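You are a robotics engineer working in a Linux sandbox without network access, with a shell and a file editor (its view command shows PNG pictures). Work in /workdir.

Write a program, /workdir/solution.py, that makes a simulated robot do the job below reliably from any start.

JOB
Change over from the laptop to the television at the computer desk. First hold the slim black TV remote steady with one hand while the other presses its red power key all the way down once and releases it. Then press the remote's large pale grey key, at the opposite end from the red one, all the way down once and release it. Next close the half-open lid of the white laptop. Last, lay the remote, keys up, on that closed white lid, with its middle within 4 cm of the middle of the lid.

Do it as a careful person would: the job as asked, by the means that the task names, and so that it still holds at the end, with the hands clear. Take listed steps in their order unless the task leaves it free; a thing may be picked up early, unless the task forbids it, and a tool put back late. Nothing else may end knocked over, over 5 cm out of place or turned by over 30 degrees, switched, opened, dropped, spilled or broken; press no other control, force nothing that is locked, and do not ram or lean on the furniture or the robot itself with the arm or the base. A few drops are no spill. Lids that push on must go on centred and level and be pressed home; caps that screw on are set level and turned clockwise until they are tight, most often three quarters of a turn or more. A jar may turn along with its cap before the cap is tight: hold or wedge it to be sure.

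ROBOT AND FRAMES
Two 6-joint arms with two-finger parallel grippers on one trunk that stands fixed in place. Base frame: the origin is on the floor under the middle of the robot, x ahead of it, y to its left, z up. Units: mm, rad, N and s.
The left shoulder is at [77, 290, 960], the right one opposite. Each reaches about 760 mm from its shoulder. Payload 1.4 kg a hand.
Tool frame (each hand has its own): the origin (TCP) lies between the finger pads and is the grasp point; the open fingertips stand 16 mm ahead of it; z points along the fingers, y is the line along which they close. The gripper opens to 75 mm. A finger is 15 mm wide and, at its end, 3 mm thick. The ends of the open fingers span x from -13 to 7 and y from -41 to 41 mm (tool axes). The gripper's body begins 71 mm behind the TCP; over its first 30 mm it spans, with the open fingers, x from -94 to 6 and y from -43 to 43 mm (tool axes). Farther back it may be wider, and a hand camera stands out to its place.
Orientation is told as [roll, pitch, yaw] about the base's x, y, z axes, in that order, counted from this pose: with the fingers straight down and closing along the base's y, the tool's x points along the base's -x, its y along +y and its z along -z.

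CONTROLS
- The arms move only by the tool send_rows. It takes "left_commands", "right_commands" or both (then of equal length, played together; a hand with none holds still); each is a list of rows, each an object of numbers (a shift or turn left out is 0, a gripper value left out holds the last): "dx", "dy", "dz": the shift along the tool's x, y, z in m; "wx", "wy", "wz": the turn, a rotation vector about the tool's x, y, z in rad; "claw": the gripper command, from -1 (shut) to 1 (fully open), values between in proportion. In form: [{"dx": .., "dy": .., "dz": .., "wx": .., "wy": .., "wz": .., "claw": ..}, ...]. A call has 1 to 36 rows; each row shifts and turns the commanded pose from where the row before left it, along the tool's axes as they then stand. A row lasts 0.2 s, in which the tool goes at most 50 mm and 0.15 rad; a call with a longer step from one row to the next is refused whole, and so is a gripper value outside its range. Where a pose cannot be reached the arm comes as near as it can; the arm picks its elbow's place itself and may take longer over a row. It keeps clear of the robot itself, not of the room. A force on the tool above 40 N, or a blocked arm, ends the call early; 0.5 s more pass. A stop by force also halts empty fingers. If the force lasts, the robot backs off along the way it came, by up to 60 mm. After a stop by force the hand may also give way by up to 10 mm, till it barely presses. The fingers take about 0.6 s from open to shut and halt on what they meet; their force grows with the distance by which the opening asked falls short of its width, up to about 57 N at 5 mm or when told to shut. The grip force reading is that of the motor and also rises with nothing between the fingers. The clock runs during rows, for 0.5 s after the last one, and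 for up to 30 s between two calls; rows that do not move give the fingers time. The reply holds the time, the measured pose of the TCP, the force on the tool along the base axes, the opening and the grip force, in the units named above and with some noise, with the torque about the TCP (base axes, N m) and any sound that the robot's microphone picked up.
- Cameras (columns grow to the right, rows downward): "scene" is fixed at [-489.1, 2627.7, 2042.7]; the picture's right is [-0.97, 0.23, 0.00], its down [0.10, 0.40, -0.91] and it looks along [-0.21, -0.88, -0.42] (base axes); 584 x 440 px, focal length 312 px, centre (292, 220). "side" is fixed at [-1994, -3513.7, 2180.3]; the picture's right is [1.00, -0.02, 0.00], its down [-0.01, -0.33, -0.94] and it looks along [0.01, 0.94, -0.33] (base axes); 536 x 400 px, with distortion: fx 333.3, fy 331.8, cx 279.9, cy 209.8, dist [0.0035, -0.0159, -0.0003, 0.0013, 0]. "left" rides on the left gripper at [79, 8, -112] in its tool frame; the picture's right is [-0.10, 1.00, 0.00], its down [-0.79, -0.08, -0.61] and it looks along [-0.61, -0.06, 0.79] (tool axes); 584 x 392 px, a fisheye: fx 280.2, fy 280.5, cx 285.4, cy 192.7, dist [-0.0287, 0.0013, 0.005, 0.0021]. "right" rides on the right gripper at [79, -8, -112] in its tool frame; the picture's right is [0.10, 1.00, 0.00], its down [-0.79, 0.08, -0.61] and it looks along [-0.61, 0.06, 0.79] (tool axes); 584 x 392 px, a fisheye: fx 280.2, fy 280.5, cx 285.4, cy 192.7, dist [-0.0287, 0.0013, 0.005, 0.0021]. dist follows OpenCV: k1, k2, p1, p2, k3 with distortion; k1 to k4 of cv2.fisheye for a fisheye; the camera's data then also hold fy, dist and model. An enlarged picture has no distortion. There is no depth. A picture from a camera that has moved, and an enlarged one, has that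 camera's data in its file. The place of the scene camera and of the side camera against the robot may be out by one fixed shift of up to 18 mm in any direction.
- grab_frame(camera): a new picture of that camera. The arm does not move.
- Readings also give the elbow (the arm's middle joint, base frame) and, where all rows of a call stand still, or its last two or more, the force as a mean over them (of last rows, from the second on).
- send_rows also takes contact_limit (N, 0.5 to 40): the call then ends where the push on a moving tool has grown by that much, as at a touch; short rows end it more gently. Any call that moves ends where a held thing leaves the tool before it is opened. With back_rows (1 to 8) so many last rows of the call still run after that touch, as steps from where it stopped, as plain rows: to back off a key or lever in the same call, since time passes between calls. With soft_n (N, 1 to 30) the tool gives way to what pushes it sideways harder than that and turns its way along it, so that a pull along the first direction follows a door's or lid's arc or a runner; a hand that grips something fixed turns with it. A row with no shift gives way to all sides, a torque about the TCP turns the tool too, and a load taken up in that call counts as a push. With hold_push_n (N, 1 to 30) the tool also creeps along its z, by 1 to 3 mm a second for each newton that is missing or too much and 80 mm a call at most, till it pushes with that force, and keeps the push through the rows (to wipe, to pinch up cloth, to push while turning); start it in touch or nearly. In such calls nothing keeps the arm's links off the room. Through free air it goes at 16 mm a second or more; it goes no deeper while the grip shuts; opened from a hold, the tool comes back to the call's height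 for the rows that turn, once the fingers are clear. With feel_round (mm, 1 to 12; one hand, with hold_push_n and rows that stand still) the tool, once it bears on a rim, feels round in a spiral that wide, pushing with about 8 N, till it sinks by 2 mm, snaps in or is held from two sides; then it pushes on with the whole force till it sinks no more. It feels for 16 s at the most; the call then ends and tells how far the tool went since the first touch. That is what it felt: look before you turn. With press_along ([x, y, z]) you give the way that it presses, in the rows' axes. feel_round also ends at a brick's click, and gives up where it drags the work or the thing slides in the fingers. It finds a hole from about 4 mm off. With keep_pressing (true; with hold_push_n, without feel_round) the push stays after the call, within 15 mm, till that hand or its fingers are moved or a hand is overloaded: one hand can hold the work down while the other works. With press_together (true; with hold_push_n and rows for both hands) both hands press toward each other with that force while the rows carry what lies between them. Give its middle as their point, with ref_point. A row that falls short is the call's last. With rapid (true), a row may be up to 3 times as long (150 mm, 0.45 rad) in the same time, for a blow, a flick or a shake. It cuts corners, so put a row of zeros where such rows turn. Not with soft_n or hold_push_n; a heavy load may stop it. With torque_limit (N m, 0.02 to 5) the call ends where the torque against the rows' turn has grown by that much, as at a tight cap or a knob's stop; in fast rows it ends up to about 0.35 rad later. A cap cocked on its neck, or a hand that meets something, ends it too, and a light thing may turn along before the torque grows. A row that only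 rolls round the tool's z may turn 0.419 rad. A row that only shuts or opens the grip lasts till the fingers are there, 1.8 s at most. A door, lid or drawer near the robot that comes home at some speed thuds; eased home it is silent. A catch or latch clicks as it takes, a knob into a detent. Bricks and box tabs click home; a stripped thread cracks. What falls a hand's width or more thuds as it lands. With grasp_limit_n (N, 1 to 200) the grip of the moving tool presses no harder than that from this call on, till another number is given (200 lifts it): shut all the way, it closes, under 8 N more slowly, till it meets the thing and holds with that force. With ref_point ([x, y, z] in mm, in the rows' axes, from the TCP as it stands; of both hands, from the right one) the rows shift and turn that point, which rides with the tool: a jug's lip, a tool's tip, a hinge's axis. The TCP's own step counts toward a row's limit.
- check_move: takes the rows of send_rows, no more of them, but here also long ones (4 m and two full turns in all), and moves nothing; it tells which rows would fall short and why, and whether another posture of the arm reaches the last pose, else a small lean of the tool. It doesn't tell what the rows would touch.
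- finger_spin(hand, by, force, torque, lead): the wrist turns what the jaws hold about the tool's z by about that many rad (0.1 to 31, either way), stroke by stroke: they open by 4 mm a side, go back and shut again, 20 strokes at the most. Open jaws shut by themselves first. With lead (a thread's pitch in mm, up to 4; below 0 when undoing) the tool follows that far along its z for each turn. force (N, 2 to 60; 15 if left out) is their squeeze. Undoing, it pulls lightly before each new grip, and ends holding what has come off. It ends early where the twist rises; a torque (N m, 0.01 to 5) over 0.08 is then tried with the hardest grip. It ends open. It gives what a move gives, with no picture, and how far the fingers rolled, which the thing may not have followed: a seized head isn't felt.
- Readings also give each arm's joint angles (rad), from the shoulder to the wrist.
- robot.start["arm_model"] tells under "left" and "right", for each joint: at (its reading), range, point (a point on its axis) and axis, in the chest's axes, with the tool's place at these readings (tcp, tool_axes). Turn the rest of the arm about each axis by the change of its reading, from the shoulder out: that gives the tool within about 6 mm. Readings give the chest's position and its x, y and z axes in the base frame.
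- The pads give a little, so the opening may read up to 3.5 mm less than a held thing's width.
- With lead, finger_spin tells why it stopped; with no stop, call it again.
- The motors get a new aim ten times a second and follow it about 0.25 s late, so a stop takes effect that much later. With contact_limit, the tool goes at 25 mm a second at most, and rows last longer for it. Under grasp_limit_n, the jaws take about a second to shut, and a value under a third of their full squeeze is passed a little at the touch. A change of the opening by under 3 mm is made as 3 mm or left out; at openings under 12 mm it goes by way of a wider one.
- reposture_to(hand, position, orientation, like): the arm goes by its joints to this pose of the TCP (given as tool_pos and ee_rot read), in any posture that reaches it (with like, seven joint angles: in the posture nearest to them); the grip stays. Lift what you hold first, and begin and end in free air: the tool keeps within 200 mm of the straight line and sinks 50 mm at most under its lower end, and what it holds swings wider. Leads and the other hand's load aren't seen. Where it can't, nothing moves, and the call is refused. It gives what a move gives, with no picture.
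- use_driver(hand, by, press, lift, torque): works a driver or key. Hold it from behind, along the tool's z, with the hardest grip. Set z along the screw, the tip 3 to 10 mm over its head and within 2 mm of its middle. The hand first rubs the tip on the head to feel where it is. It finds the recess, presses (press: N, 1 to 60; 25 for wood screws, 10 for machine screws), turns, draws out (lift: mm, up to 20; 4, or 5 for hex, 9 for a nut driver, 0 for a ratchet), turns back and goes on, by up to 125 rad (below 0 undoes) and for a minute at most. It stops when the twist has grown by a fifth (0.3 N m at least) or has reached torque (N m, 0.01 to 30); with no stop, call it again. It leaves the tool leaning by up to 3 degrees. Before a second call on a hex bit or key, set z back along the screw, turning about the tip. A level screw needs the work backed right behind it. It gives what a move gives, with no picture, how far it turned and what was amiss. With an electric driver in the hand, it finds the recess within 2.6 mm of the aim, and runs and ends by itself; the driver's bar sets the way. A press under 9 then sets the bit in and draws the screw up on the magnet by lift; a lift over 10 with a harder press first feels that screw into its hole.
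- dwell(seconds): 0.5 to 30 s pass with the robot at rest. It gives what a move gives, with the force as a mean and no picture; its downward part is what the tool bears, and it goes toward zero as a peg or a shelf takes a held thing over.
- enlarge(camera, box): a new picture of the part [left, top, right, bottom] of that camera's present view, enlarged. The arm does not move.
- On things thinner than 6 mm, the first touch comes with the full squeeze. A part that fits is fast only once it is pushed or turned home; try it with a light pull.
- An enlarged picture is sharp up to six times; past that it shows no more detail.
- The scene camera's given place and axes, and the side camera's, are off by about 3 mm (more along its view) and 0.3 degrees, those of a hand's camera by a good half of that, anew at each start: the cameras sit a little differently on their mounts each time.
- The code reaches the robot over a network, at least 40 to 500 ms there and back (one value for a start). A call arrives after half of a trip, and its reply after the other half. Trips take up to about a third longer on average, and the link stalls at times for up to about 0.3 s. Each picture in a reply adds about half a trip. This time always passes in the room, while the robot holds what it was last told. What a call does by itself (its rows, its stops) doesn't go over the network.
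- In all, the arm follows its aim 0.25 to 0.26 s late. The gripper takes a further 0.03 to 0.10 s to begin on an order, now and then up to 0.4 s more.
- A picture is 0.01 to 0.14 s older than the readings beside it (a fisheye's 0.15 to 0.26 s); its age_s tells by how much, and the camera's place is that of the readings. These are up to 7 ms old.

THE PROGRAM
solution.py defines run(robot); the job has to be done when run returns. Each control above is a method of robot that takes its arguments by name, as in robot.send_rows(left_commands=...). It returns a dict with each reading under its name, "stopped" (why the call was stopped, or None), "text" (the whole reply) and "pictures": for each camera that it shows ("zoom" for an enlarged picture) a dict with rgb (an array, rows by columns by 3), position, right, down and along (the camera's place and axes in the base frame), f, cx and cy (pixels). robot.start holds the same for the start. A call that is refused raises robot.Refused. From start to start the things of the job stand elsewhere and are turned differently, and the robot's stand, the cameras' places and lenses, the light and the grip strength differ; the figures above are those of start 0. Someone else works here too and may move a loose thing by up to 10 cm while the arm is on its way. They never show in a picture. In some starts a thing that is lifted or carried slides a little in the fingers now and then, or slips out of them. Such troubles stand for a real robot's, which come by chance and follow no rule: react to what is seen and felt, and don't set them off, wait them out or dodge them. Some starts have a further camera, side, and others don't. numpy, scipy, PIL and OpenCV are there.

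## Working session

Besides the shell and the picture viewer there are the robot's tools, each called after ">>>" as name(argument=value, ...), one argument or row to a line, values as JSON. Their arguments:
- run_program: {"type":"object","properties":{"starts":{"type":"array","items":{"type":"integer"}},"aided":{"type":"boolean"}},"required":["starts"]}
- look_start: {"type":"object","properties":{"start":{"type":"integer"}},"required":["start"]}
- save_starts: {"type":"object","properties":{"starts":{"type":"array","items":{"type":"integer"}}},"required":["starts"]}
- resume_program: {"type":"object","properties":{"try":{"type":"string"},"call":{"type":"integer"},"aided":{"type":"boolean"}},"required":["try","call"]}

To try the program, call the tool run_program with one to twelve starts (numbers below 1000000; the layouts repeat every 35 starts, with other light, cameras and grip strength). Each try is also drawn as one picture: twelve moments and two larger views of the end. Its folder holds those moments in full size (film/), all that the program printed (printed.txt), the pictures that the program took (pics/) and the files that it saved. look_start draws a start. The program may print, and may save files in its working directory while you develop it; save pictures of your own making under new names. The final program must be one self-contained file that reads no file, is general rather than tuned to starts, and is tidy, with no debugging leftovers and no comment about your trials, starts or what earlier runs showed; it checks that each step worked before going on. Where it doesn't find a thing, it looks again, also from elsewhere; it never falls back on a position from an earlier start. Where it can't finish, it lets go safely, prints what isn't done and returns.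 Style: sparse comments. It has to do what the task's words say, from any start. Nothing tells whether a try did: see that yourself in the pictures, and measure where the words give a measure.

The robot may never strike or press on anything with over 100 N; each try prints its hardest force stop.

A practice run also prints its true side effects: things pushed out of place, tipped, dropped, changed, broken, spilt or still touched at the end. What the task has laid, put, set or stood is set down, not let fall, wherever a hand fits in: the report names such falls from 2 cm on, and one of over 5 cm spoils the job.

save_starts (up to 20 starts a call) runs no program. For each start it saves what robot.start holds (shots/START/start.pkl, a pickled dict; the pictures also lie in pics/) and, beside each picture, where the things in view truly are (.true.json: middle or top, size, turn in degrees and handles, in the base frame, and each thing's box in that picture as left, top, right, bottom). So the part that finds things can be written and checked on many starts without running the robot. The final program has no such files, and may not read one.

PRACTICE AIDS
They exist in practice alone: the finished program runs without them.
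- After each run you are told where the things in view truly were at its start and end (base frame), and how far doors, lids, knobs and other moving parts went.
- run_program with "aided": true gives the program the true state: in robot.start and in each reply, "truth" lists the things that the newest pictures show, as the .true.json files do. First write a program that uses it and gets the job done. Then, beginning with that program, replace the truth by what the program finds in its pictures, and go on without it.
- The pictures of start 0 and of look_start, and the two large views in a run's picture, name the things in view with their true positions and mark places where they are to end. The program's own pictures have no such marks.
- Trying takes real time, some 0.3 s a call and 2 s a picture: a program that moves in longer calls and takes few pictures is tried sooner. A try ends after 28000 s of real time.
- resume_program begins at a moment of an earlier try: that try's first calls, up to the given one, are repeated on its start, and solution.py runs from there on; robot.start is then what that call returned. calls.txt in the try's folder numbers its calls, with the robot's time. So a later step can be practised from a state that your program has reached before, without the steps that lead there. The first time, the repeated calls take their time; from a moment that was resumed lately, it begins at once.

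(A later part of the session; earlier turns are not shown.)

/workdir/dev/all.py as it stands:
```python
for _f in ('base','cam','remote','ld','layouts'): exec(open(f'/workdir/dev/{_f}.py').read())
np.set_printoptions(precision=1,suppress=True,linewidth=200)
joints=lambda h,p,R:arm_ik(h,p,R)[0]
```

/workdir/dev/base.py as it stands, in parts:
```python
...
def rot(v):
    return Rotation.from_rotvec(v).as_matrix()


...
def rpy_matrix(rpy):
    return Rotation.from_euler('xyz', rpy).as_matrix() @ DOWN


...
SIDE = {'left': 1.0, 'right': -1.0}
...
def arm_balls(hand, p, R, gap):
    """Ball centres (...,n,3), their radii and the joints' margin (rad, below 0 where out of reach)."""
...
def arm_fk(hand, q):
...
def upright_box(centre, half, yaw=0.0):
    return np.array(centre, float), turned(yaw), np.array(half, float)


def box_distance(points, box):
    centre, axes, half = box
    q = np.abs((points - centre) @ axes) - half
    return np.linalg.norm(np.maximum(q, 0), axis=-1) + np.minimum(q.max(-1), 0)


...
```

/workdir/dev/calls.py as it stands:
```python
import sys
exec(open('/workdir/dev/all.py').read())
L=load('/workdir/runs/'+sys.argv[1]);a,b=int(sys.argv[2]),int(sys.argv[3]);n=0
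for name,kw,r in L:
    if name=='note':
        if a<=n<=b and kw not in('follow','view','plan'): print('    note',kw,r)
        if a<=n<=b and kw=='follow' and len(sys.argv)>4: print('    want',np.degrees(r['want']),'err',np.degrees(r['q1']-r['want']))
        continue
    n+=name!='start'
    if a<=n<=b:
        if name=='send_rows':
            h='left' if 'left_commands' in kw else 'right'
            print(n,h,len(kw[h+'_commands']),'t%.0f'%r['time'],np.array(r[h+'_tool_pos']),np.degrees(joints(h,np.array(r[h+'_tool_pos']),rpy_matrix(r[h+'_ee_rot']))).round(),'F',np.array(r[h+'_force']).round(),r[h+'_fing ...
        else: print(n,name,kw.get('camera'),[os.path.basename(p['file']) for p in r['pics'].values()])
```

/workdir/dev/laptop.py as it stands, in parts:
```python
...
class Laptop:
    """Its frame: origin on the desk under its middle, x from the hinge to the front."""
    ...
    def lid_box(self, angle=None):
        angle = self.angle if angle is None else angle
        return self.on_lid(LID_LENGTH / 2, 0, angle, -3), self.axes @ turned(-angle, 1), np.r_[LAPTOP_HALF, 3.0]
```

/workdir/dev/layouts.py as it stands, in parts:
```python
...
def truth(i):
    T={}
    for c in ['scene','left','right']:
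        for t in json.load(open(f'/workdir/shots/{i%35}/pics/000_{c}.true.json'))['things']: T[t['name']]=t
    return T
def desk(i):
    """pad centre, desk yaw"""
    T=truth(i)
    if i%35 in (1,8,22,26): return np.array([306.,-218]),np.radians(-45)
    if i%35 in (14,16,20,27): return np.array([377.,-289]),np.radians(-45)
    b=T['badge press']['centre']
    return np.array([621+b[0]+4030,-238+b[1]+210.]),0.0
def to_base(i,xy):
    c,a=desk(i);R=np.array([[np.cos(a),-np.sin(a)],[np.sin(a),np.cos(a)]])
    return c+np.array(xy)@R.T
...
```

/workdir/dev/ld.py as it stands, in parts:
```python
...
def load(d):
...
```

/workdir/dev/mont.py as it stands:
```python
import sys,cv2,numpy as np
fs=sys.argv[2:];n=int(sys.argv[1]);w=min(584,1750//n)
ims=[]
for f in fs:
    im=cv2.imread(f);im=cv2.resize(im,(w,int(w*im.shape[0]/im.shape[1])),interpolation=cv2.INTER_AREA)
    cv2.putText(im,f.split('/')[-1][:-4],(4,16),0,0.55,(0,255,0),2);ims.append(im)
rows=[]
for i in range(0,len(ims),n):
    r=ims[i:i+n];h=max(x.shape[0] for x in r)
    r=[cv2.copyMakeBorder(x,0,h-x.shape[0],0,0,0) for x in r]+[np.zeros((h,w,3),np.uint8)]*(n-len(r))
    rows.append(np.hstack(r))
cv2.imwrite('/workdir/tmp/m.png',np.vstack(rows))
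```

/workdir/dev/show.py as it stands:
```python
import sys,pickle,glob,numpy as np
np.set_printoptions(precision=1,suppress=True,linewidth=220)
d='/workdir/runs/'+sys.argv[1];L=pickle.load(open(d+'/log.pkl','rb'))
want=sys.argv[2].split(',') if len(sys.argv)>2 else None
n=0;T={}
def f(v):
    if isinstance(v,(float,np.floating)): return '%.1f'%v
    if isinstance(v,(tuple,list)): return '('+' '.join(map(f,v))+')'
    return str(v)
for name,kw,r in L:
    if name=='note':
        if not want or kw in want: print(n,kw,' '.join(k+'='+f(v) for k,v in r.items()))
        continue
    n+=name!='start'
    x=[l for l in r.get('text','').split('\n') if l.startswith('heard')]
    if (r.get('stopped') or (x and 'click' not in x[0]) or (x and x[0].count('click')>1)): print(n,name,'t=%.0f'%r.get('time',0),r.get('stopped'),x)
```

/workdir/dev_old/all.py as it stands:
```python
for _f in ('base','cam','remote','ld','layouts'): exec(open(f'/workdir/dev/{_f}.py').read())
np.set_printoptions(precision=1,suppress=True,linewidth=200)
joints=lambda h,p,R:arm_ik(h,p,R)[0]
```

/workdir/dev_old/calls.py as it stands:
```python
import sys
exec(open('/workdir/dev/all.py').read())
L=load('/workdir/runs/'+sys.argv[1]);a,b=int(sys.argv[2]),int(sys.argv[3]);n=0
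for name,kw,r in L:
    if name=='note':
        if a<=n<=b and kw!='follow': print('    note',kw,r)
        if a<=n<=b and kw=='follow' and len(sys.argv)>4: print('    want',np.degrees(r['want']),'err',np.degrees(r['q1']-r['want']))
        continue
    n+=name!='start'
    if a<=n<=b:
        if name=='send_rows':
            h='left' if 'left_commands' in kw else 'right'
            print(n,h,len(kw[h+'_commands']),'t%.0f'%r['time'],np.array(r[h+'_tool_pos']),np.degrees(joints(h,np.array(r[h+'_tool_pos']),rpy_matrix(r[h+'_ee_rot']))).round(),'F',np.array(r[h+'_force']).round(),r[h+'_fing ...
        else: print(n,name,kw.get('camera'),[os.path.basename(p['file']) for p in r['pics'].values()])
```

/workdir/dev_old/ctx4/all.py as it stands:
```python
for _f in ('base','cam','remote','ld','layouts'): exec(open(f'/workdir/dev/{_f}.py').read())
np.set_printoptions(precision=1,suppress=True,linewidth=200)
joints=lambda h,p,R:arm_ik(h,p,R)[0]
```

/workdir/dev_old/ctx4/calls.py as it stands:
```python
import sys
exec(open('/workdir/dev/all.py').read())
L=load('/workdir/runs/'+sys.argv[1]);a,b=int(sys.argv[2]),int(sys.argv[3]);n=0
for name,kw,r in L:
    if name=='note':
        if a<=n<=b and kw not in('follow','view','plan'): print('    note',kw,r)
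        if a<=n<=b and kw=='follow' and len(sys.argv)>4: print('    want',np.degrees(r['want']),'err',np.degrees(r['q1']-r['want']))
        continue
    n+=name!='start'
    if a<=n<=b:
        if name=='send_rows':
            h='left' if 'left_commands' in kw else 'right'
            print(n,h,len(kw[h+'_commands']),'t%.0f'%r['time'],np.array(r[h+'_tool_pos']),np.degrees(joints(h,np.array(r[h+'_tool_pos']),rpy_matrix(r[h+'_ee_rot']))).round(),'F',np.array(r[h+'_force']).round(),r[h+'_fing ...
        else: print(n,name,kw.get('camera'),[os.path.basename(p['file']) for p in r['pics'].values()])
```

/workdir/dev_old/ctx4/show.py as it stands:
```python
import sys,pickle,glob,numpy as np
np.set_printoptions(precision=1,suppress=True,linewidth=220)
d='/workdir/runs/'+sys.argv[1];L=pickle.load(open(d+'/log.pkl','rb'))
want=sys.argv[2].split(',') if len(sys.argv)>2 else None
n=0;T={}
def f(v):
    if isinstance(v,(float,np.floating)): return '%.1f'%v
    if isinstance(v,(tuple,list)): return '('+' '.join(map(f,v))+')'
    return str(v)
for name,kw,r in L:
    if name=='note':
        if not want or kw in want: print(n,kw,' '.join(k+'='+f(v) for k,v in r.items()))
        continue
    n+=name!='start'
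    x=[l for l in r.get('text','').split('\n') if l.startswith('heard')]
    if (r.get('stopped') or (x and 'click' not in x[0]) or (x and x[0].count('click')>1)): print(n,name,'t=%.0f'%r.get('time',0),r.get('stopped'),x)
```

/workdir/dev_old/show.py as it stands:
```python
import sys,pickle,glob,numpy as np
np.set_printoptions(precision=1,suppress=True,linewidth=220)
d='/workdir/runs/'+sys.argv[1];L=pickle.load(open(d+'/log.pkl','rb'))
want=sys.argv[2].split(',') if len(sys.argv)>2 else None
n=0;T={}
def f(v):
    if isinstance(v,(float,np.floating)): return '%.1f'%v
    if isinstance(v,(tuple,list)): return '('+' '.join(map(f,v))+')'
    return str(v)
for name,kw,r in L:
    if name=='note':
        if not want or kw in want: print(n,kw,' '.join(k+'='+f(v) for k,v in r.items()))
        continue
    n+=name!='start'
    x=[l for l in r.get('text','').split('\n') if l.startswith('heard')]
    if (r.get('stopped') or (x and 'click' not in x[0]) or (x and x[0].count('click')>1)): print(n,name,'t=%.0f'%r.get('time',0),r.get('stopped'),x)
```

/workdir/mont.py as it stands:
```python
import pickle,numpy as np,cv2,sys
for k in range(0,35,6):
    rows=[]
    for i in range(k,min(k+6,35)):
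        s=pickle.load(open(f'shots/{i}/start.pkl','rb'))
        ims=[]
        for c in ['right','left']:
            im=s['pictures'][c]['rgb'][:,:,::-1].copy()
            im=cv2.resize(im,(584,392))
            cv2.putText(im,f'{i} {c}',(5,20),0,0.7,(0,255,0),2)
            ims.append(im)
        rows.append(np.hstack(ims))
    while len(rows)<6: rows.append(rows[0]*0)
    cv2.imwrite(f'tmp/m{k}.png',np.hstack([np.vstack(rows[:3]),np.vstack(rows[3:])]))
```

View /workdir/runs/020_start44/film.png

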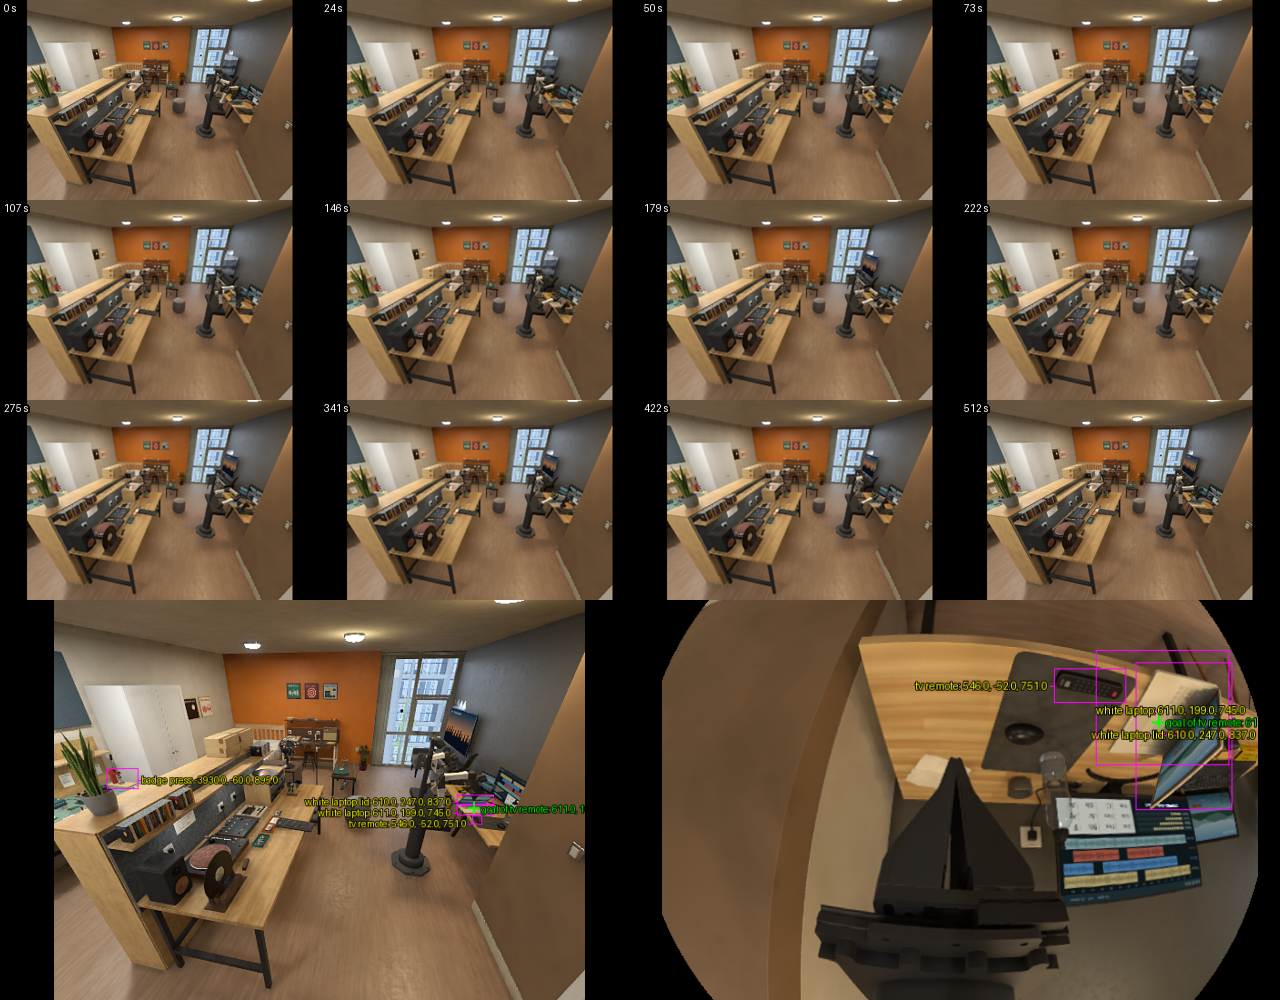

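```bash
cd /workdir && ls runs/019_start49/film; python3 - <<'E'
import cv2,glob,numpy as np
rows=[]
for r in ('019_start49','019_start36','019_start44','019_start68'):
    F=sorted(glob.glob(f'/workdir/runs/{r}/film/*.png'))
    print(len(F),F[0],F[-3:])
    rows.append(np.hstack([cv2.resize(cv2.imread(f),(560,420)) for f in (F[0],F[11])]))
cv2.imwrite('/workdir/tmp/m.png',np.vstack([np.hstack(rows[:2]),np.hstack(rows[2:])])[::1,::1])
E
```

```text
00_0s.png
01_18s.png
02_48s.png
03_73s.png
04_91s.png
05_113s.png
06_148s.png
07_180s.png
08_217s.png
09_260s.png
10_326s.png
11_369s.png
12 /workdir/runs/019_start49/film/00_0s.png ['/workdir/runs/019_start49/film/09_260s.png', '/workdir/runs/019_start49/film/10_326s.png', '/workdir/runs/019_start49/film/11_369s.png']
12 /workdir/runs/019_start36/film/00_0s.png ['/workdir/runs/019_start36/film/09_254s.png', '/workdir/runs/019_start36/film/10_321s.png', '/workdir/runs/019_start36/film/11_372s.png']
12 /workdir/runs/019_start44/film/00_0s.png ['/workdir/runs/019_start44/film/09_286s.png', '/workdir/runs/019_start44/film/10_355s.png', '/workdir/runs/019_start44/film/11_410s.png']
12 /workdir/runs/019_start68/film/00_0s.png ['/workdir/runs/019_start68/film/09_239s.png', '/workdir/runs/019_start68/film/10_290s.png', '/workdir/runs/019_start68/film/11_342s.png']
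```

View /workdir/tmp/m.png

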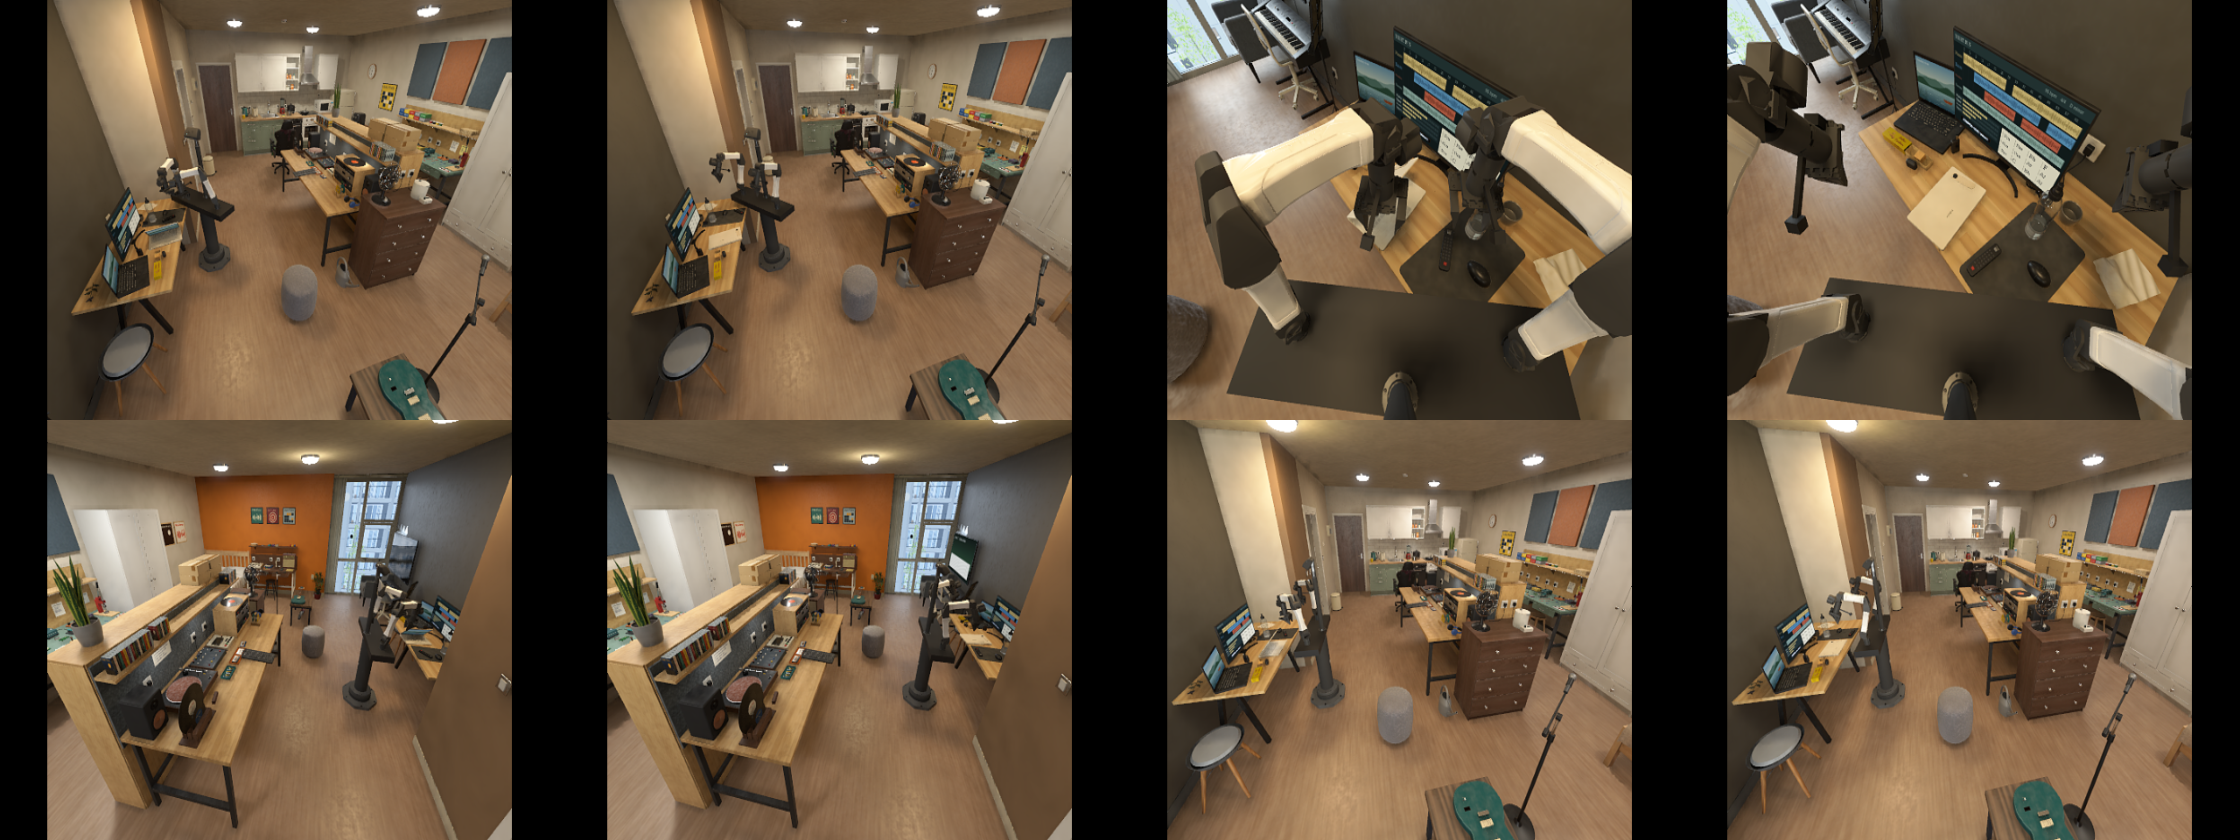

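```bash
cd /workdir
python3 dev/calls.py 020_start44 36 56 | cut -c1-260; python3 dev/show.py 020_start44 plan,shape | cut -c1-200 | grep -v '^ '
```

```text
36 enlarge left ['044_zoom.png']
    note spot {'hand': 'left', 'pose': (array([611.9, -51.2, 761.5]), array([[ 0.5,  0.8,  0. ],
       [-0.8,  0.5,  0. ],
       [ 0. , -0. ,  1. ]]))}
37 left 7 t58 [592.9 -10.2 830.3] [-26.  63.  48.  31. -21.  20.] F [ 8. -4. -1.] 60.3  
38 enlarge left ['047_zoom.png']
    note spot {'hand': 'left', 'pose': (array([613.5, -47.4, 759.7]), array([[ 0.6,  0.8, -0. ],
       [-0.8,  0.6,  0. ],
       [ 0. , -0. ,  1. ]]))}
39 left 6 t61 [595.7  -8.5 798. ] [-26.  65.  52.  24. -21.  20.] F [-1. -0.  2.] 60.3  
40 left 2 t63 [595.9  -8.1 796.7] [-26.  66.  52.  24. -21.  20.] F [-0. -1.  2.] 60.3  
41 left 2 t64 [595.1  -7.5 793.5] [-26.  65.  53.  23. -21.  20.] F [2. 0. 1.] 60.3  
42 enlarge left ['052_zoom.png']
    note spot {'hand': 'left', 'pose': (array([611.9, -46.7, 759.2]), array([[ 0.6,  0.8, -0. ],
       [-0.8,  0.6,  0. ],
       [ 0. , -0. ,  1. ]]))}
43 left 5 t66 [594.   -7.9 765.2] [-26.  68.  55.  19. -21.  20.] F [ 0. -1.  1.] 60.3  
44 left 3 t68 [593.2  -7.6 764.3] [-26.  68.  55.  19. -21.  20.] F [0. 0. 1.] 39.2  
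45 enlarge left ['056_zoom.png']
    note spot {'hand': 'left', 'pose': (array([612.8, -50. , 758.3]), array([[ 0.6,  0.8, -0. ],
       [-0.8,  0.6,  0. ],
       [ 0. ,  0. ,  1. ]]))}
46 left 2 t70 [588.3  -6.  770.8] [-26.  68.  52.  24. -21.  20.] F [-9.  4. -2.] 39.2  
47 enlarge left ['058_zoom.png']
    note spot {'hand': 'left', 'pose': (array([614.1, -55.5, 764.8]), array([[ 0.5,  0.8,  0. ],
       [-0.8,  0.5,  0. ],
       [-0. , -0. ,  1. ]]))}
48 left 4 t73 [564.6   1.6 781.8] [-25.  63.  59.  26. -30.  35.] F [ 2. -1.  0.] 0.0 stopped in row 4 (left hand): the held thing left the tool; the commanded pose is now the measured one ['stopped in row 4 (left hand): the held thing left the tool; the comma
49 left 3 t75 [565.4   1.3 784.2] [-25.  63.  59.  27. -29.  35.] F [-0.  0.  0.] 59.9  
50 left 6 t77 [565.6  -1.2 846.8] [-25.  59.  53.  37. -31.  35.] F [-1.  0. -4.] 59.9  
51 enlarge left ['063_zoom.png']
    note spot {'hand': 'left', 'pose': (array([585.3, -39.6, 759.8]), array([[ 0.5,  0.9, -0. ],
       [-0.9,  0.5,  0. ],
       [ 0. ,  0. ,  1. ]]))}
52 left 36 t88 [ 575.1  183.1 1183.1] [-19.  21.  56.  40.  15.  21.] F [-4.  2. -3.] 59.9  
53 left 15 t92 [568.8  18.1 840.5] [-25.  58.  53.  38. -21.  29.] F [-0.  0.  2.] 59.9  
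54 enlarge left ['067_zoom.png']
    note spot {'hand': 'left', 'pose': (array([581.9, -40.5, 760.2]), array([[ 0.4,  0.9,  0. ],
       [-0.9,  0.4,  0. ],
       [-0. , -0. ,  1. ]]))}
55 left 7 t94 [559.4  17.5 794.1] [-25.  61.  58.  33. -21.  29.] F [1. 1. 1.] 59.9  
56 enlarge left ['070_zoom.png']
    note spot {'hand': 'left', 'pose': (array([581.4, -41.3, 759.7]), array([[ 0.4,  0.9,  0. ],
       [-0.9,  0.4,  0. ],
       [ 0. , -0. ,  1. ]]))}
18 shape name=mat pose=[721.1 -80.7  -0. ] share=79.3
22 shape name=laptop pose=[608.  200.2  -1.4   0.8] share=79.6
25 plan score=27.4 plan=(left ([-55.7   0.    1.1] [[-0.7  0.   0.7]
36 plan score=27.2 plan=(left ([-35.7   0.    1.1] [[-0.7  0.   0.7]
48 send_rows t=73 stopped in row 4 (left hand): the held thing left the tool; the commanded pose is now the measured one []
51 plan score=27.0 plan=(left ([-53.9   0.    1.7] [[-0.8  0.   0.6]
72 plan score=33.3 plan=(right ([39.5  0.   1.9] [[-0.9  0.  -0.3]
115 send_rows t=201 None ['heard: click, click']
126 send_rows t=221 None ['heard: click, click, click, click']
158 send_rows t=267 None ['heard: click, click']
195 send_rows t=320 None ['heard: click, click']
217 send_rows t=361 None ['heard: click, click']
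243 send_rows t=398 None ['heard: click, click']
270 send_rows t=436 None ['heard: click, click']
295 send_rows t=472 None ['heard: click, click, click, click']
304 send_rows t=484 stopped in row 2 (right hand): the force on the tool passed its limit at 40 N (the readings are from after the stop); the commanded pose is now the measured one ['heard: click, cli
```

```bash
cd /workdir && cat > dev/audit.py <<'E'
"""Least room of the commanded paths to the true lid, mouse, bottle and other arm. usage: audit.py RUN [limit]"""
import sys
exec(open('/workdir/dev/all.py').read());exec(open('/workdir/dev/laptop.py').read())
def audit(run,limit=12):
    s=int(run.split('start')[1]);L=pickle.load(open(f'/workdir/runs/{run}/log.pkl','rb'));T=truth(s);c,a=desk(s)
    l=T['white laptop'];f=np.array(l['centre'])-T['white laptop lid']['pivot'];lap=Laptop(*l['centre'][:2],math.atan2(f[1],f[0]),0.78)
    B={'mouse':upright_box(np.r_[to_base(s,[9,-62]),760],(30,50,18),a),'bottle':upright_box(np.r_[to_base(s,[117,46]),874],(36,36,132),a),'lid':lap.lid_box()}
    state=[r['state'] for n,k,r in L if k=='view'][-1];off={'left':state[:6],'right':state[6:12]}
    last=L[0][2];rd=lambda r,h:(np.array(r[h+'_tool_pos']),rpy_matrix(r[h+'_ee_rot']));aim={h:rd(last,h) for h in SIDE};n=0;out=[];low={}
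    for name,kw,r in L[1:]:
        if name=='note':
            if kw=='lid': B.pop('lid',None)
            continue
        n+=1
        if name!='send_rows': continue
        h='left' if 'left_commands' in kw else 'right';o='left' if h=='right' else 'right';p,R=aim[h];Q=[]
        for w in kw[h+'_commands']:
            p=p+R@np.array([w.get(k,0) for k in('dx','dy','dz')])*1000;R=R@rot(np.array([w.get(k,0) for k in('wx','wy','wz')]));Q.append(joints(h,p,R))
        aim[h]=(p,R)
        if r['stopped']: aim[h]=rd(r,h);Q=[]
        Q=np.array(Q+[joints(h,*rd(r,h))])+off[h]
        C,rad,_=arm_balls(h,*arm_fk(h,Q),r[h+'_finger_gap']);C2,r2,_=arm_balls(o,*arm_fk(o,joints(o,*rd(r,o))+off[o]),r[o+'_finger_gap'])
        D={k:(box_distance(C,b)-rad) for k,b in B.items()};D['arm']=(cdist(C.reshape(-1,3),C2)-r2).min(-1).reshape(C.shape[:2])-rad
        for k,d in D.items():
            low[k]=min(low.get(k,999),round(d.min()))
            if d.min()<limit: out.append('%d%s:%s%d(row%d/%d,b%d)'%(n,h[0],k,d.min(),d.min(1).argmin(),len(d),d.min(0).argmin()))
    return low,out
if __name__=='__main__':
    for run in sys.argv[1:]:
        low,out=audit(run);print(run,low,*out[:14])
E
python3 dev/audit.py 020_start44 019_start36 019_start44 019_start49 019_start68
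```

```text
020_start44 {'mouse': 98, 'bottle': 147, 'lid': -10, 'arm': 41} 50l:lid0(row4/7,b28) 52l:lid-9(row0/37,b28) 53l:lid-9(row12/16,b28) 55l:lid2(row0/8,b28) 71l:lid6(row3/6,b28) 73l:lid-9(row0/37,b28)
019_start36 {'mouse': 25, 'bottle': 35, 'lid': 27, 'arm': 17}
019_start44 {'mouse': 93, 'bottle': 159, 'lid': 23, 'arm': 35}
019_start49 {'mouse': 23, 'bottle': 30, 'lid': 102, 'arm': 20}
019_start68 {'mouse': 65, 'bottle': 86, 'lid': 25, 'arm': 33}
```

```bash
cd /workdir && python3 dev/calls.py 019_start49 29 38 | cut -c1-200 | grep -v '^       '; python3 dev/show.py 019_start49 plan | grep plan| cut -c1-200; python3 dev/mont.py 3 runs/020_start44/pics/0{52,56,58}_zoom.png $(python3 - <<'E'
exec(open('/workdir/dev/all.py').read())
L=load('/workdir/runs/019_start49');n=0
for name,kw,r in L[1:]:
    if name=='note': continue
    n+=1
    if 29<=n<=36 and name=='enlarge': print(r['pics']['zoom']['file'])
E
)
```

```text
29 left 2 t40 [ 329.3 -193.6  793.7] [-65.  59.  61.  34.  22. -38.] F [-3.  5.  0.] 60.4  
30 enlarge left ['035_zoom.png']
    note spot {'hand': 'left', 'pose': (array([ 382.2, -206. ,  760.8]), array([[ 0.9,  0.3,  0. ],
31 left 5 t42 [ 330.6 -191.7  765.9] [-65.  61.  64.  29.  22. -38.] F [-1. -0.  1.] 60.4  
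32 left 3 t43 [ 330.6 -192.4  765.6] [-65.  61.  64.  29.  22. -38.] F [-1.  1.  3.] 39.5  
33 enlarge left ['039_zoom.png']
    note spot {'hand': 'left', 'pose': (array([ 385.2, -205.2,  757.9]), array([[ 0.9,  0.3, -0. ],
34 left 2 t45 [ 326.9 -184.8  771.7] [-65.  61.  63.  33.  22. -38.] F [-0.  0. -3.] 39.5  
35 enlarge left ['041_zoom.png']
    note spot {'hand': 'left', 'pose': (array([ 381.4, -197.3,  762.5]), array([[ 0.9,  0.3,  0. ],
36 left 6 t48 [ 305.9 -122.1  791.8] [-61.  39. 103.   3.   5.  -6.] F [0. 1. 0.] 0.0 stopped in row 6 (left hand): the held thing left the tool; the commanded pose is now the measured one ['stopped i
37 left 3 t50 [ 306.  -122.1  791.9] [-61.  39. 103.   3.   5.  -6.] F [-1. -1.  1.] 60.0  
38 left 6 t52 [ 310.3 -128.4  866.3] [-61.  31.  97.  15.   5.  -6.] F [-1. -0. -3.] 60.0  
23 plan score=14.8 plan=(left ([-53.9   0.    1.7] [[-0.8  0.   0.6]
39 plan score=17.8 plan=(right ([46.   0.   0.5] [[-1.  0.  0.]
```

View /workdir/tmp/m.png

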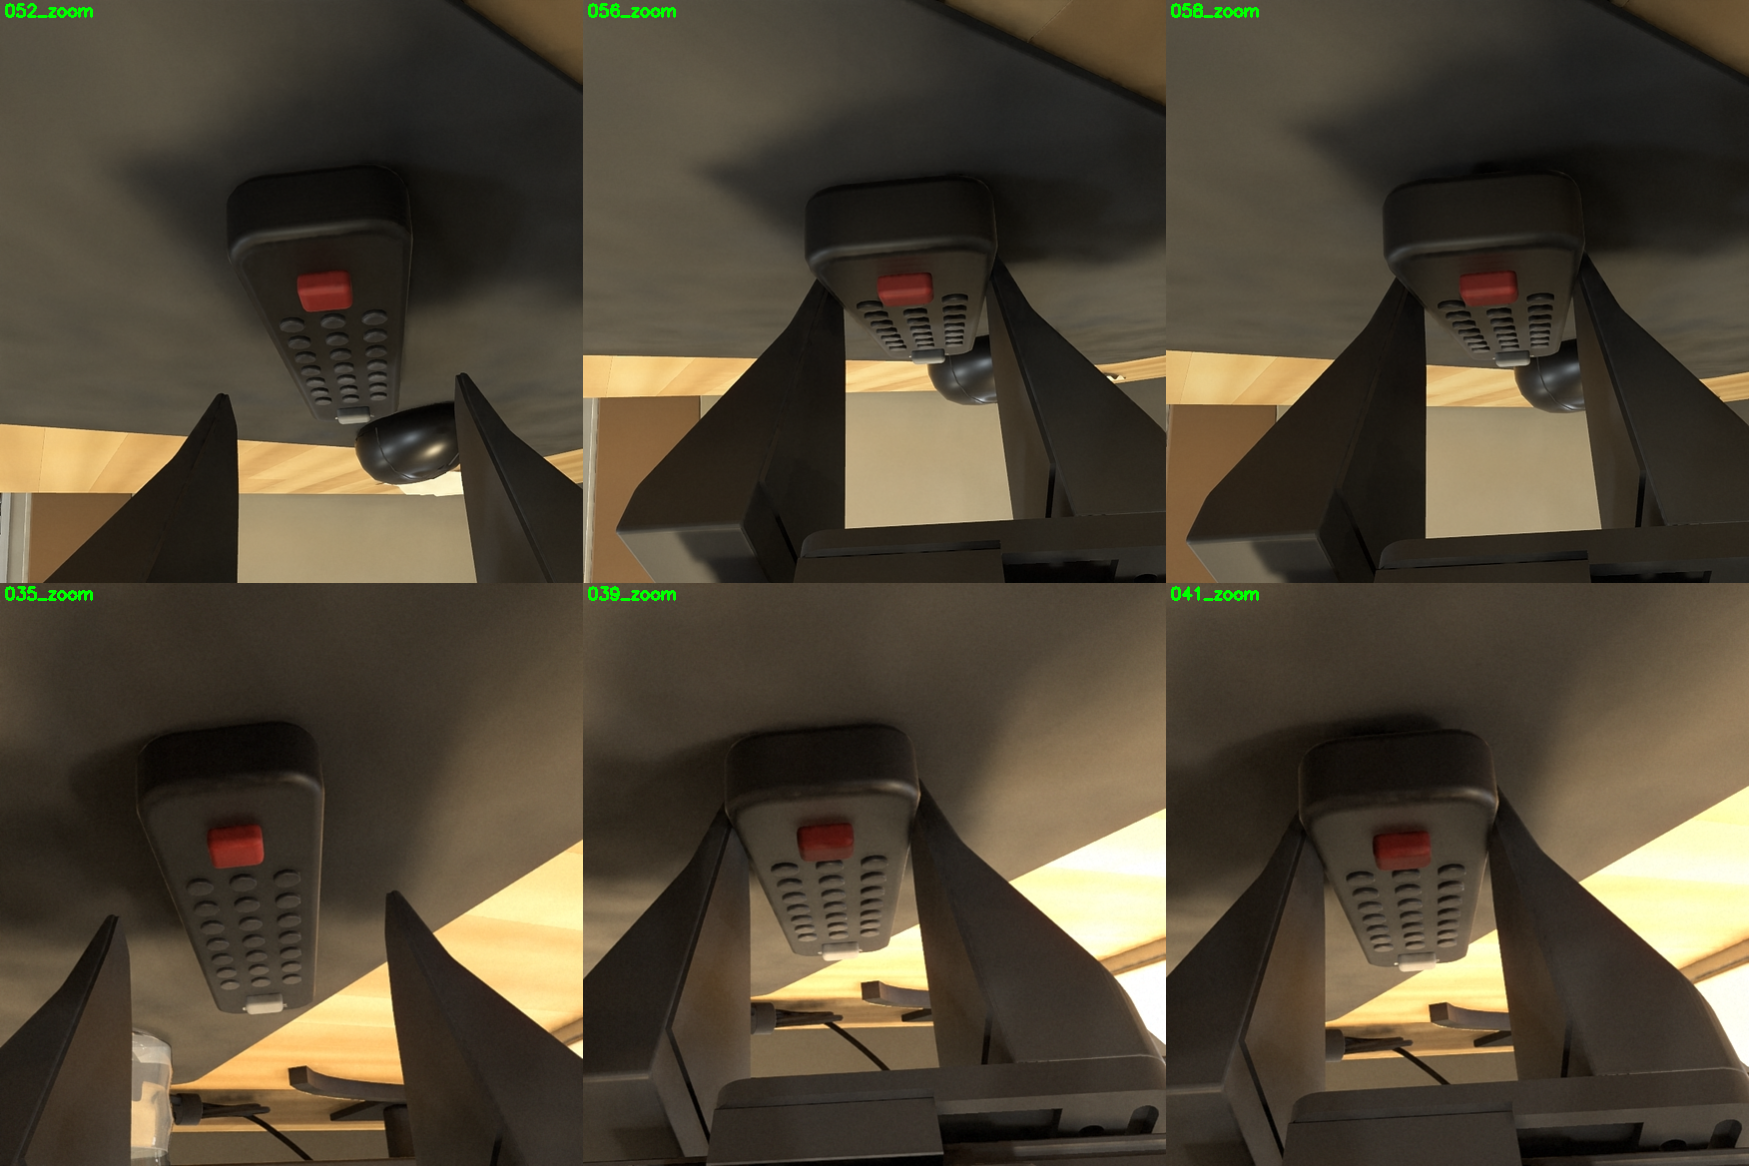

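```bash
cd /workdir && cat > tmp/t5.py <<'E'
exec(open('/workdir/dev/all.py').read())
for s in (1,3,6,8,14,20,22,27,33):
    L=pickle.load(open(f'/workdir/runs/018_start{s}/log.pkl','rb'));cur=[];last=None
    for name,kw,r in L:
        if name=='send_rows': last=kw,r
        if name=='note' and kw in('down','down+'): cur.append((r['at'],r['clicks']))
        if name=='note' and kw=='down+':
            h='left' if 'left_commands' in last[0] else 'right';R=rpy_matrix(last[1][h+'_ee_rot'])
            c0=cur[0][1];k=[i for i,c in enumerate(cur) if c[1]>c0][0]
            print(s,h[0],'tilt',round(np.degrees(np.arccos(-R[2,2]))),'roll',round(np.degrees(np.arctan2(R[2,1],R[2,0]))),'n',k,' '.join('(%.1f %.1f %.1f)'%tuple(c[0]) for c in cur[max(k-5,0):]),cur[-1][1]-c0);cur=[]
E
python3 tmp/t5.py
```

```text
1 l tilt 31 roll -54 n 7 (-2.7 -0.0 3.5) (-3.0 0.0 1.8) (-2.3 0.0 0.7) (-2.0 0.1 -0.4) (-2.1 0.2 -1.4) (-2.0 0.7 -2.6) (-2.6 1.7 -4.1) 1
1 r tilt 7 roll -96 n 11 (0.1 0.1 2.9) (0.1 0.2 0.9) (0.1 -0.5 -0.6) (0.4 -0.4 -1.3) (0.0 -0.4 -1.6) (-0.0 -0.2 -2.6) (-0.4 -0.3 -3.5) 1
3 l tilt 29 roll 53 n 12 (-1.2 -0.3 0.1) (-0.6 -0.2 -1.1) (-0.1 -0.1 -1.1) (-0.5 -0.2 -2.2) (-0.3 -0.1 -2.5) (0.3 0.2 -3.3) (0.2 -0.6 -5.2) 2
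3 r tilt 7 roll -64 n 11 (-0.1 -0.4 -0.1) (0.1 -0.5 -0.2) (0.1 -0.4 -0.3) (-0.1 -0.4 -0.9) (-0.2 -0.3 -1.1) (-0.2 -0.2 -1.5) (-0.4 -0.3 -3.7) 1
6 l tilt 32 roll 64 n 16 (0.6 -0.3 -1.9) (0.5 -0.1 -2.6) (0.8 0.4 -2.7) (0.9 0.4 -2.9) (1.2 0.4 -3.2) (1.1 0.6 -4.2) (0.9 0.4 -6.6) 1
6 r tilt 8 roll -71 n 12 (-0.4 1.0 2.2) (-0.3 1.3 0.2) (-0.1 1.8 -1.4) (0.3 1.8 -1.8) (0.4 1.7 -2.5) (0.0 1.6 -3.0) (-0.1 1.8 -4.1) 1
8 l tilt 30 roll -56 n 11 (-0.3 -0.7 0.5) (-0.7 -0.8 -1.2) (-0.2 -0.9 -2.8) (-0.6 -0.9 -3.7) (-0.4 -0.7 -4.3) (-0.3 -1.0 -5.3) (-1.4 -0.3 -7.2) 1
8 r tilt 8 roll -75 n 9 (0.7 -0.5 5.1) (0.4 -0.4 3.2) (0.2 0.6 1.4) (-0.1 1.0 1.3) (-0.3 1.0 -0.3) (-0.1 1.1 -1.5) (-0.2 1.0 -2.8) 1
14 l tilt 40 roll -62 n 9 (-1.7 -1.3 1.4) (-1.3 -1.0 0.5) (-0.5 -0.6 0.2) (0.2 0.1 0.3) (0.5 0.3 -0.8) (1.3 0.6 -0.8) (0.9 1.2 -3.2) 1
14 r tilt 10 roll -93 n 12 (-0.1 0.1 1.0) (0.4 0.2 -1.5) (-0.1 0.4 -2.5) (-0.1 0.6 -3.8) (-0.6 0.4 -4.3) (-0.6 0.3 -5.5) (-0.8 0.3 -5.9) 1
20 l tilt 29 roll -52 n 11 (-0.8 1.4 0.6) (-1.0 1.5 -1.2) (-0.0 0.9 -1.8) (0.2 1.1 -3.2) (0.7 -0.2 -2.5) (0.9 0.0 -3.9) (0.7 0.4 -5.9) 1
20 r tilt 10 roll -66 n 9 (0.5 0.2 4.7) (1.0 0.5 3.5) (1.2 0.6 1.6) (0.4 1.3 0.6) (0.7 1.0 0.2) (1.1 1.0 -0.4) (0.3 1.6 -2.1) 1
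22 l tilt 29 roll -63 n 11 (0.4 -0.3 1.1) (0.3 -0.6 -0.9) (1.0 -0.1 -2.0) (1.4 0.2 -2.7) (2.3 -0.3 -3.4) (2.5 -0.2 -4.6) (1.6 -0.3 -6.5) 1
22 r tilt 6 roll -89 n 11 (0.3 -0.4 1.6) (0.3 0.3 0.1) (0.4 0.1 -0.9) (0.5 0.1 -2.3) (0.5 0.1 -2.5) (0.5 0.2 -3.7) (0.2 -0.1 -4.7) 1
27 l tilt 21 roll -55 n 12 (-0.1 0.1 2.0) (0.0 0.1 0.0) (0.1 -0.0 -0.1) (-0.2 0.1 -0.7) (-0.3 0.2 -1.2) (-0.1 0.0 -1.6) (-0.8 0.5 -3.8) 1
27 r tilt 10 roll 148 n 7 (-0.5 -0.1 7.8) (0.2 -1.0 6.9) (-0.5 -0.4 4.9) (-0.5 0.1 3.6) (-0.4 0.1 2.4) (-0.5 -0.0 0.8) (-0.6 -0.5 0.5) 1
33 l tilt 31 roll -87 n 9 (-2.8 0.3 0.9) (-3.0 0.2 -0.6) (-2.1 0.2 -0.6) (-1.4 0.1 -0.8) (-1.3 0.4 -1.7) (-1.0 0.3 -2.3) (-1.8 0.1 -4.8) 2
33 r tilt 9 roll -43 n 14 (0.4 1.3 -2.5) (0.8 2.2 -2.7) (0.8 2.3 -4.0) (0.8 2.3 -4.5) (0.7 2.5 -4.6) (0.7 2.4 -5.5) (0.3 2.7 -6.5) 1
```

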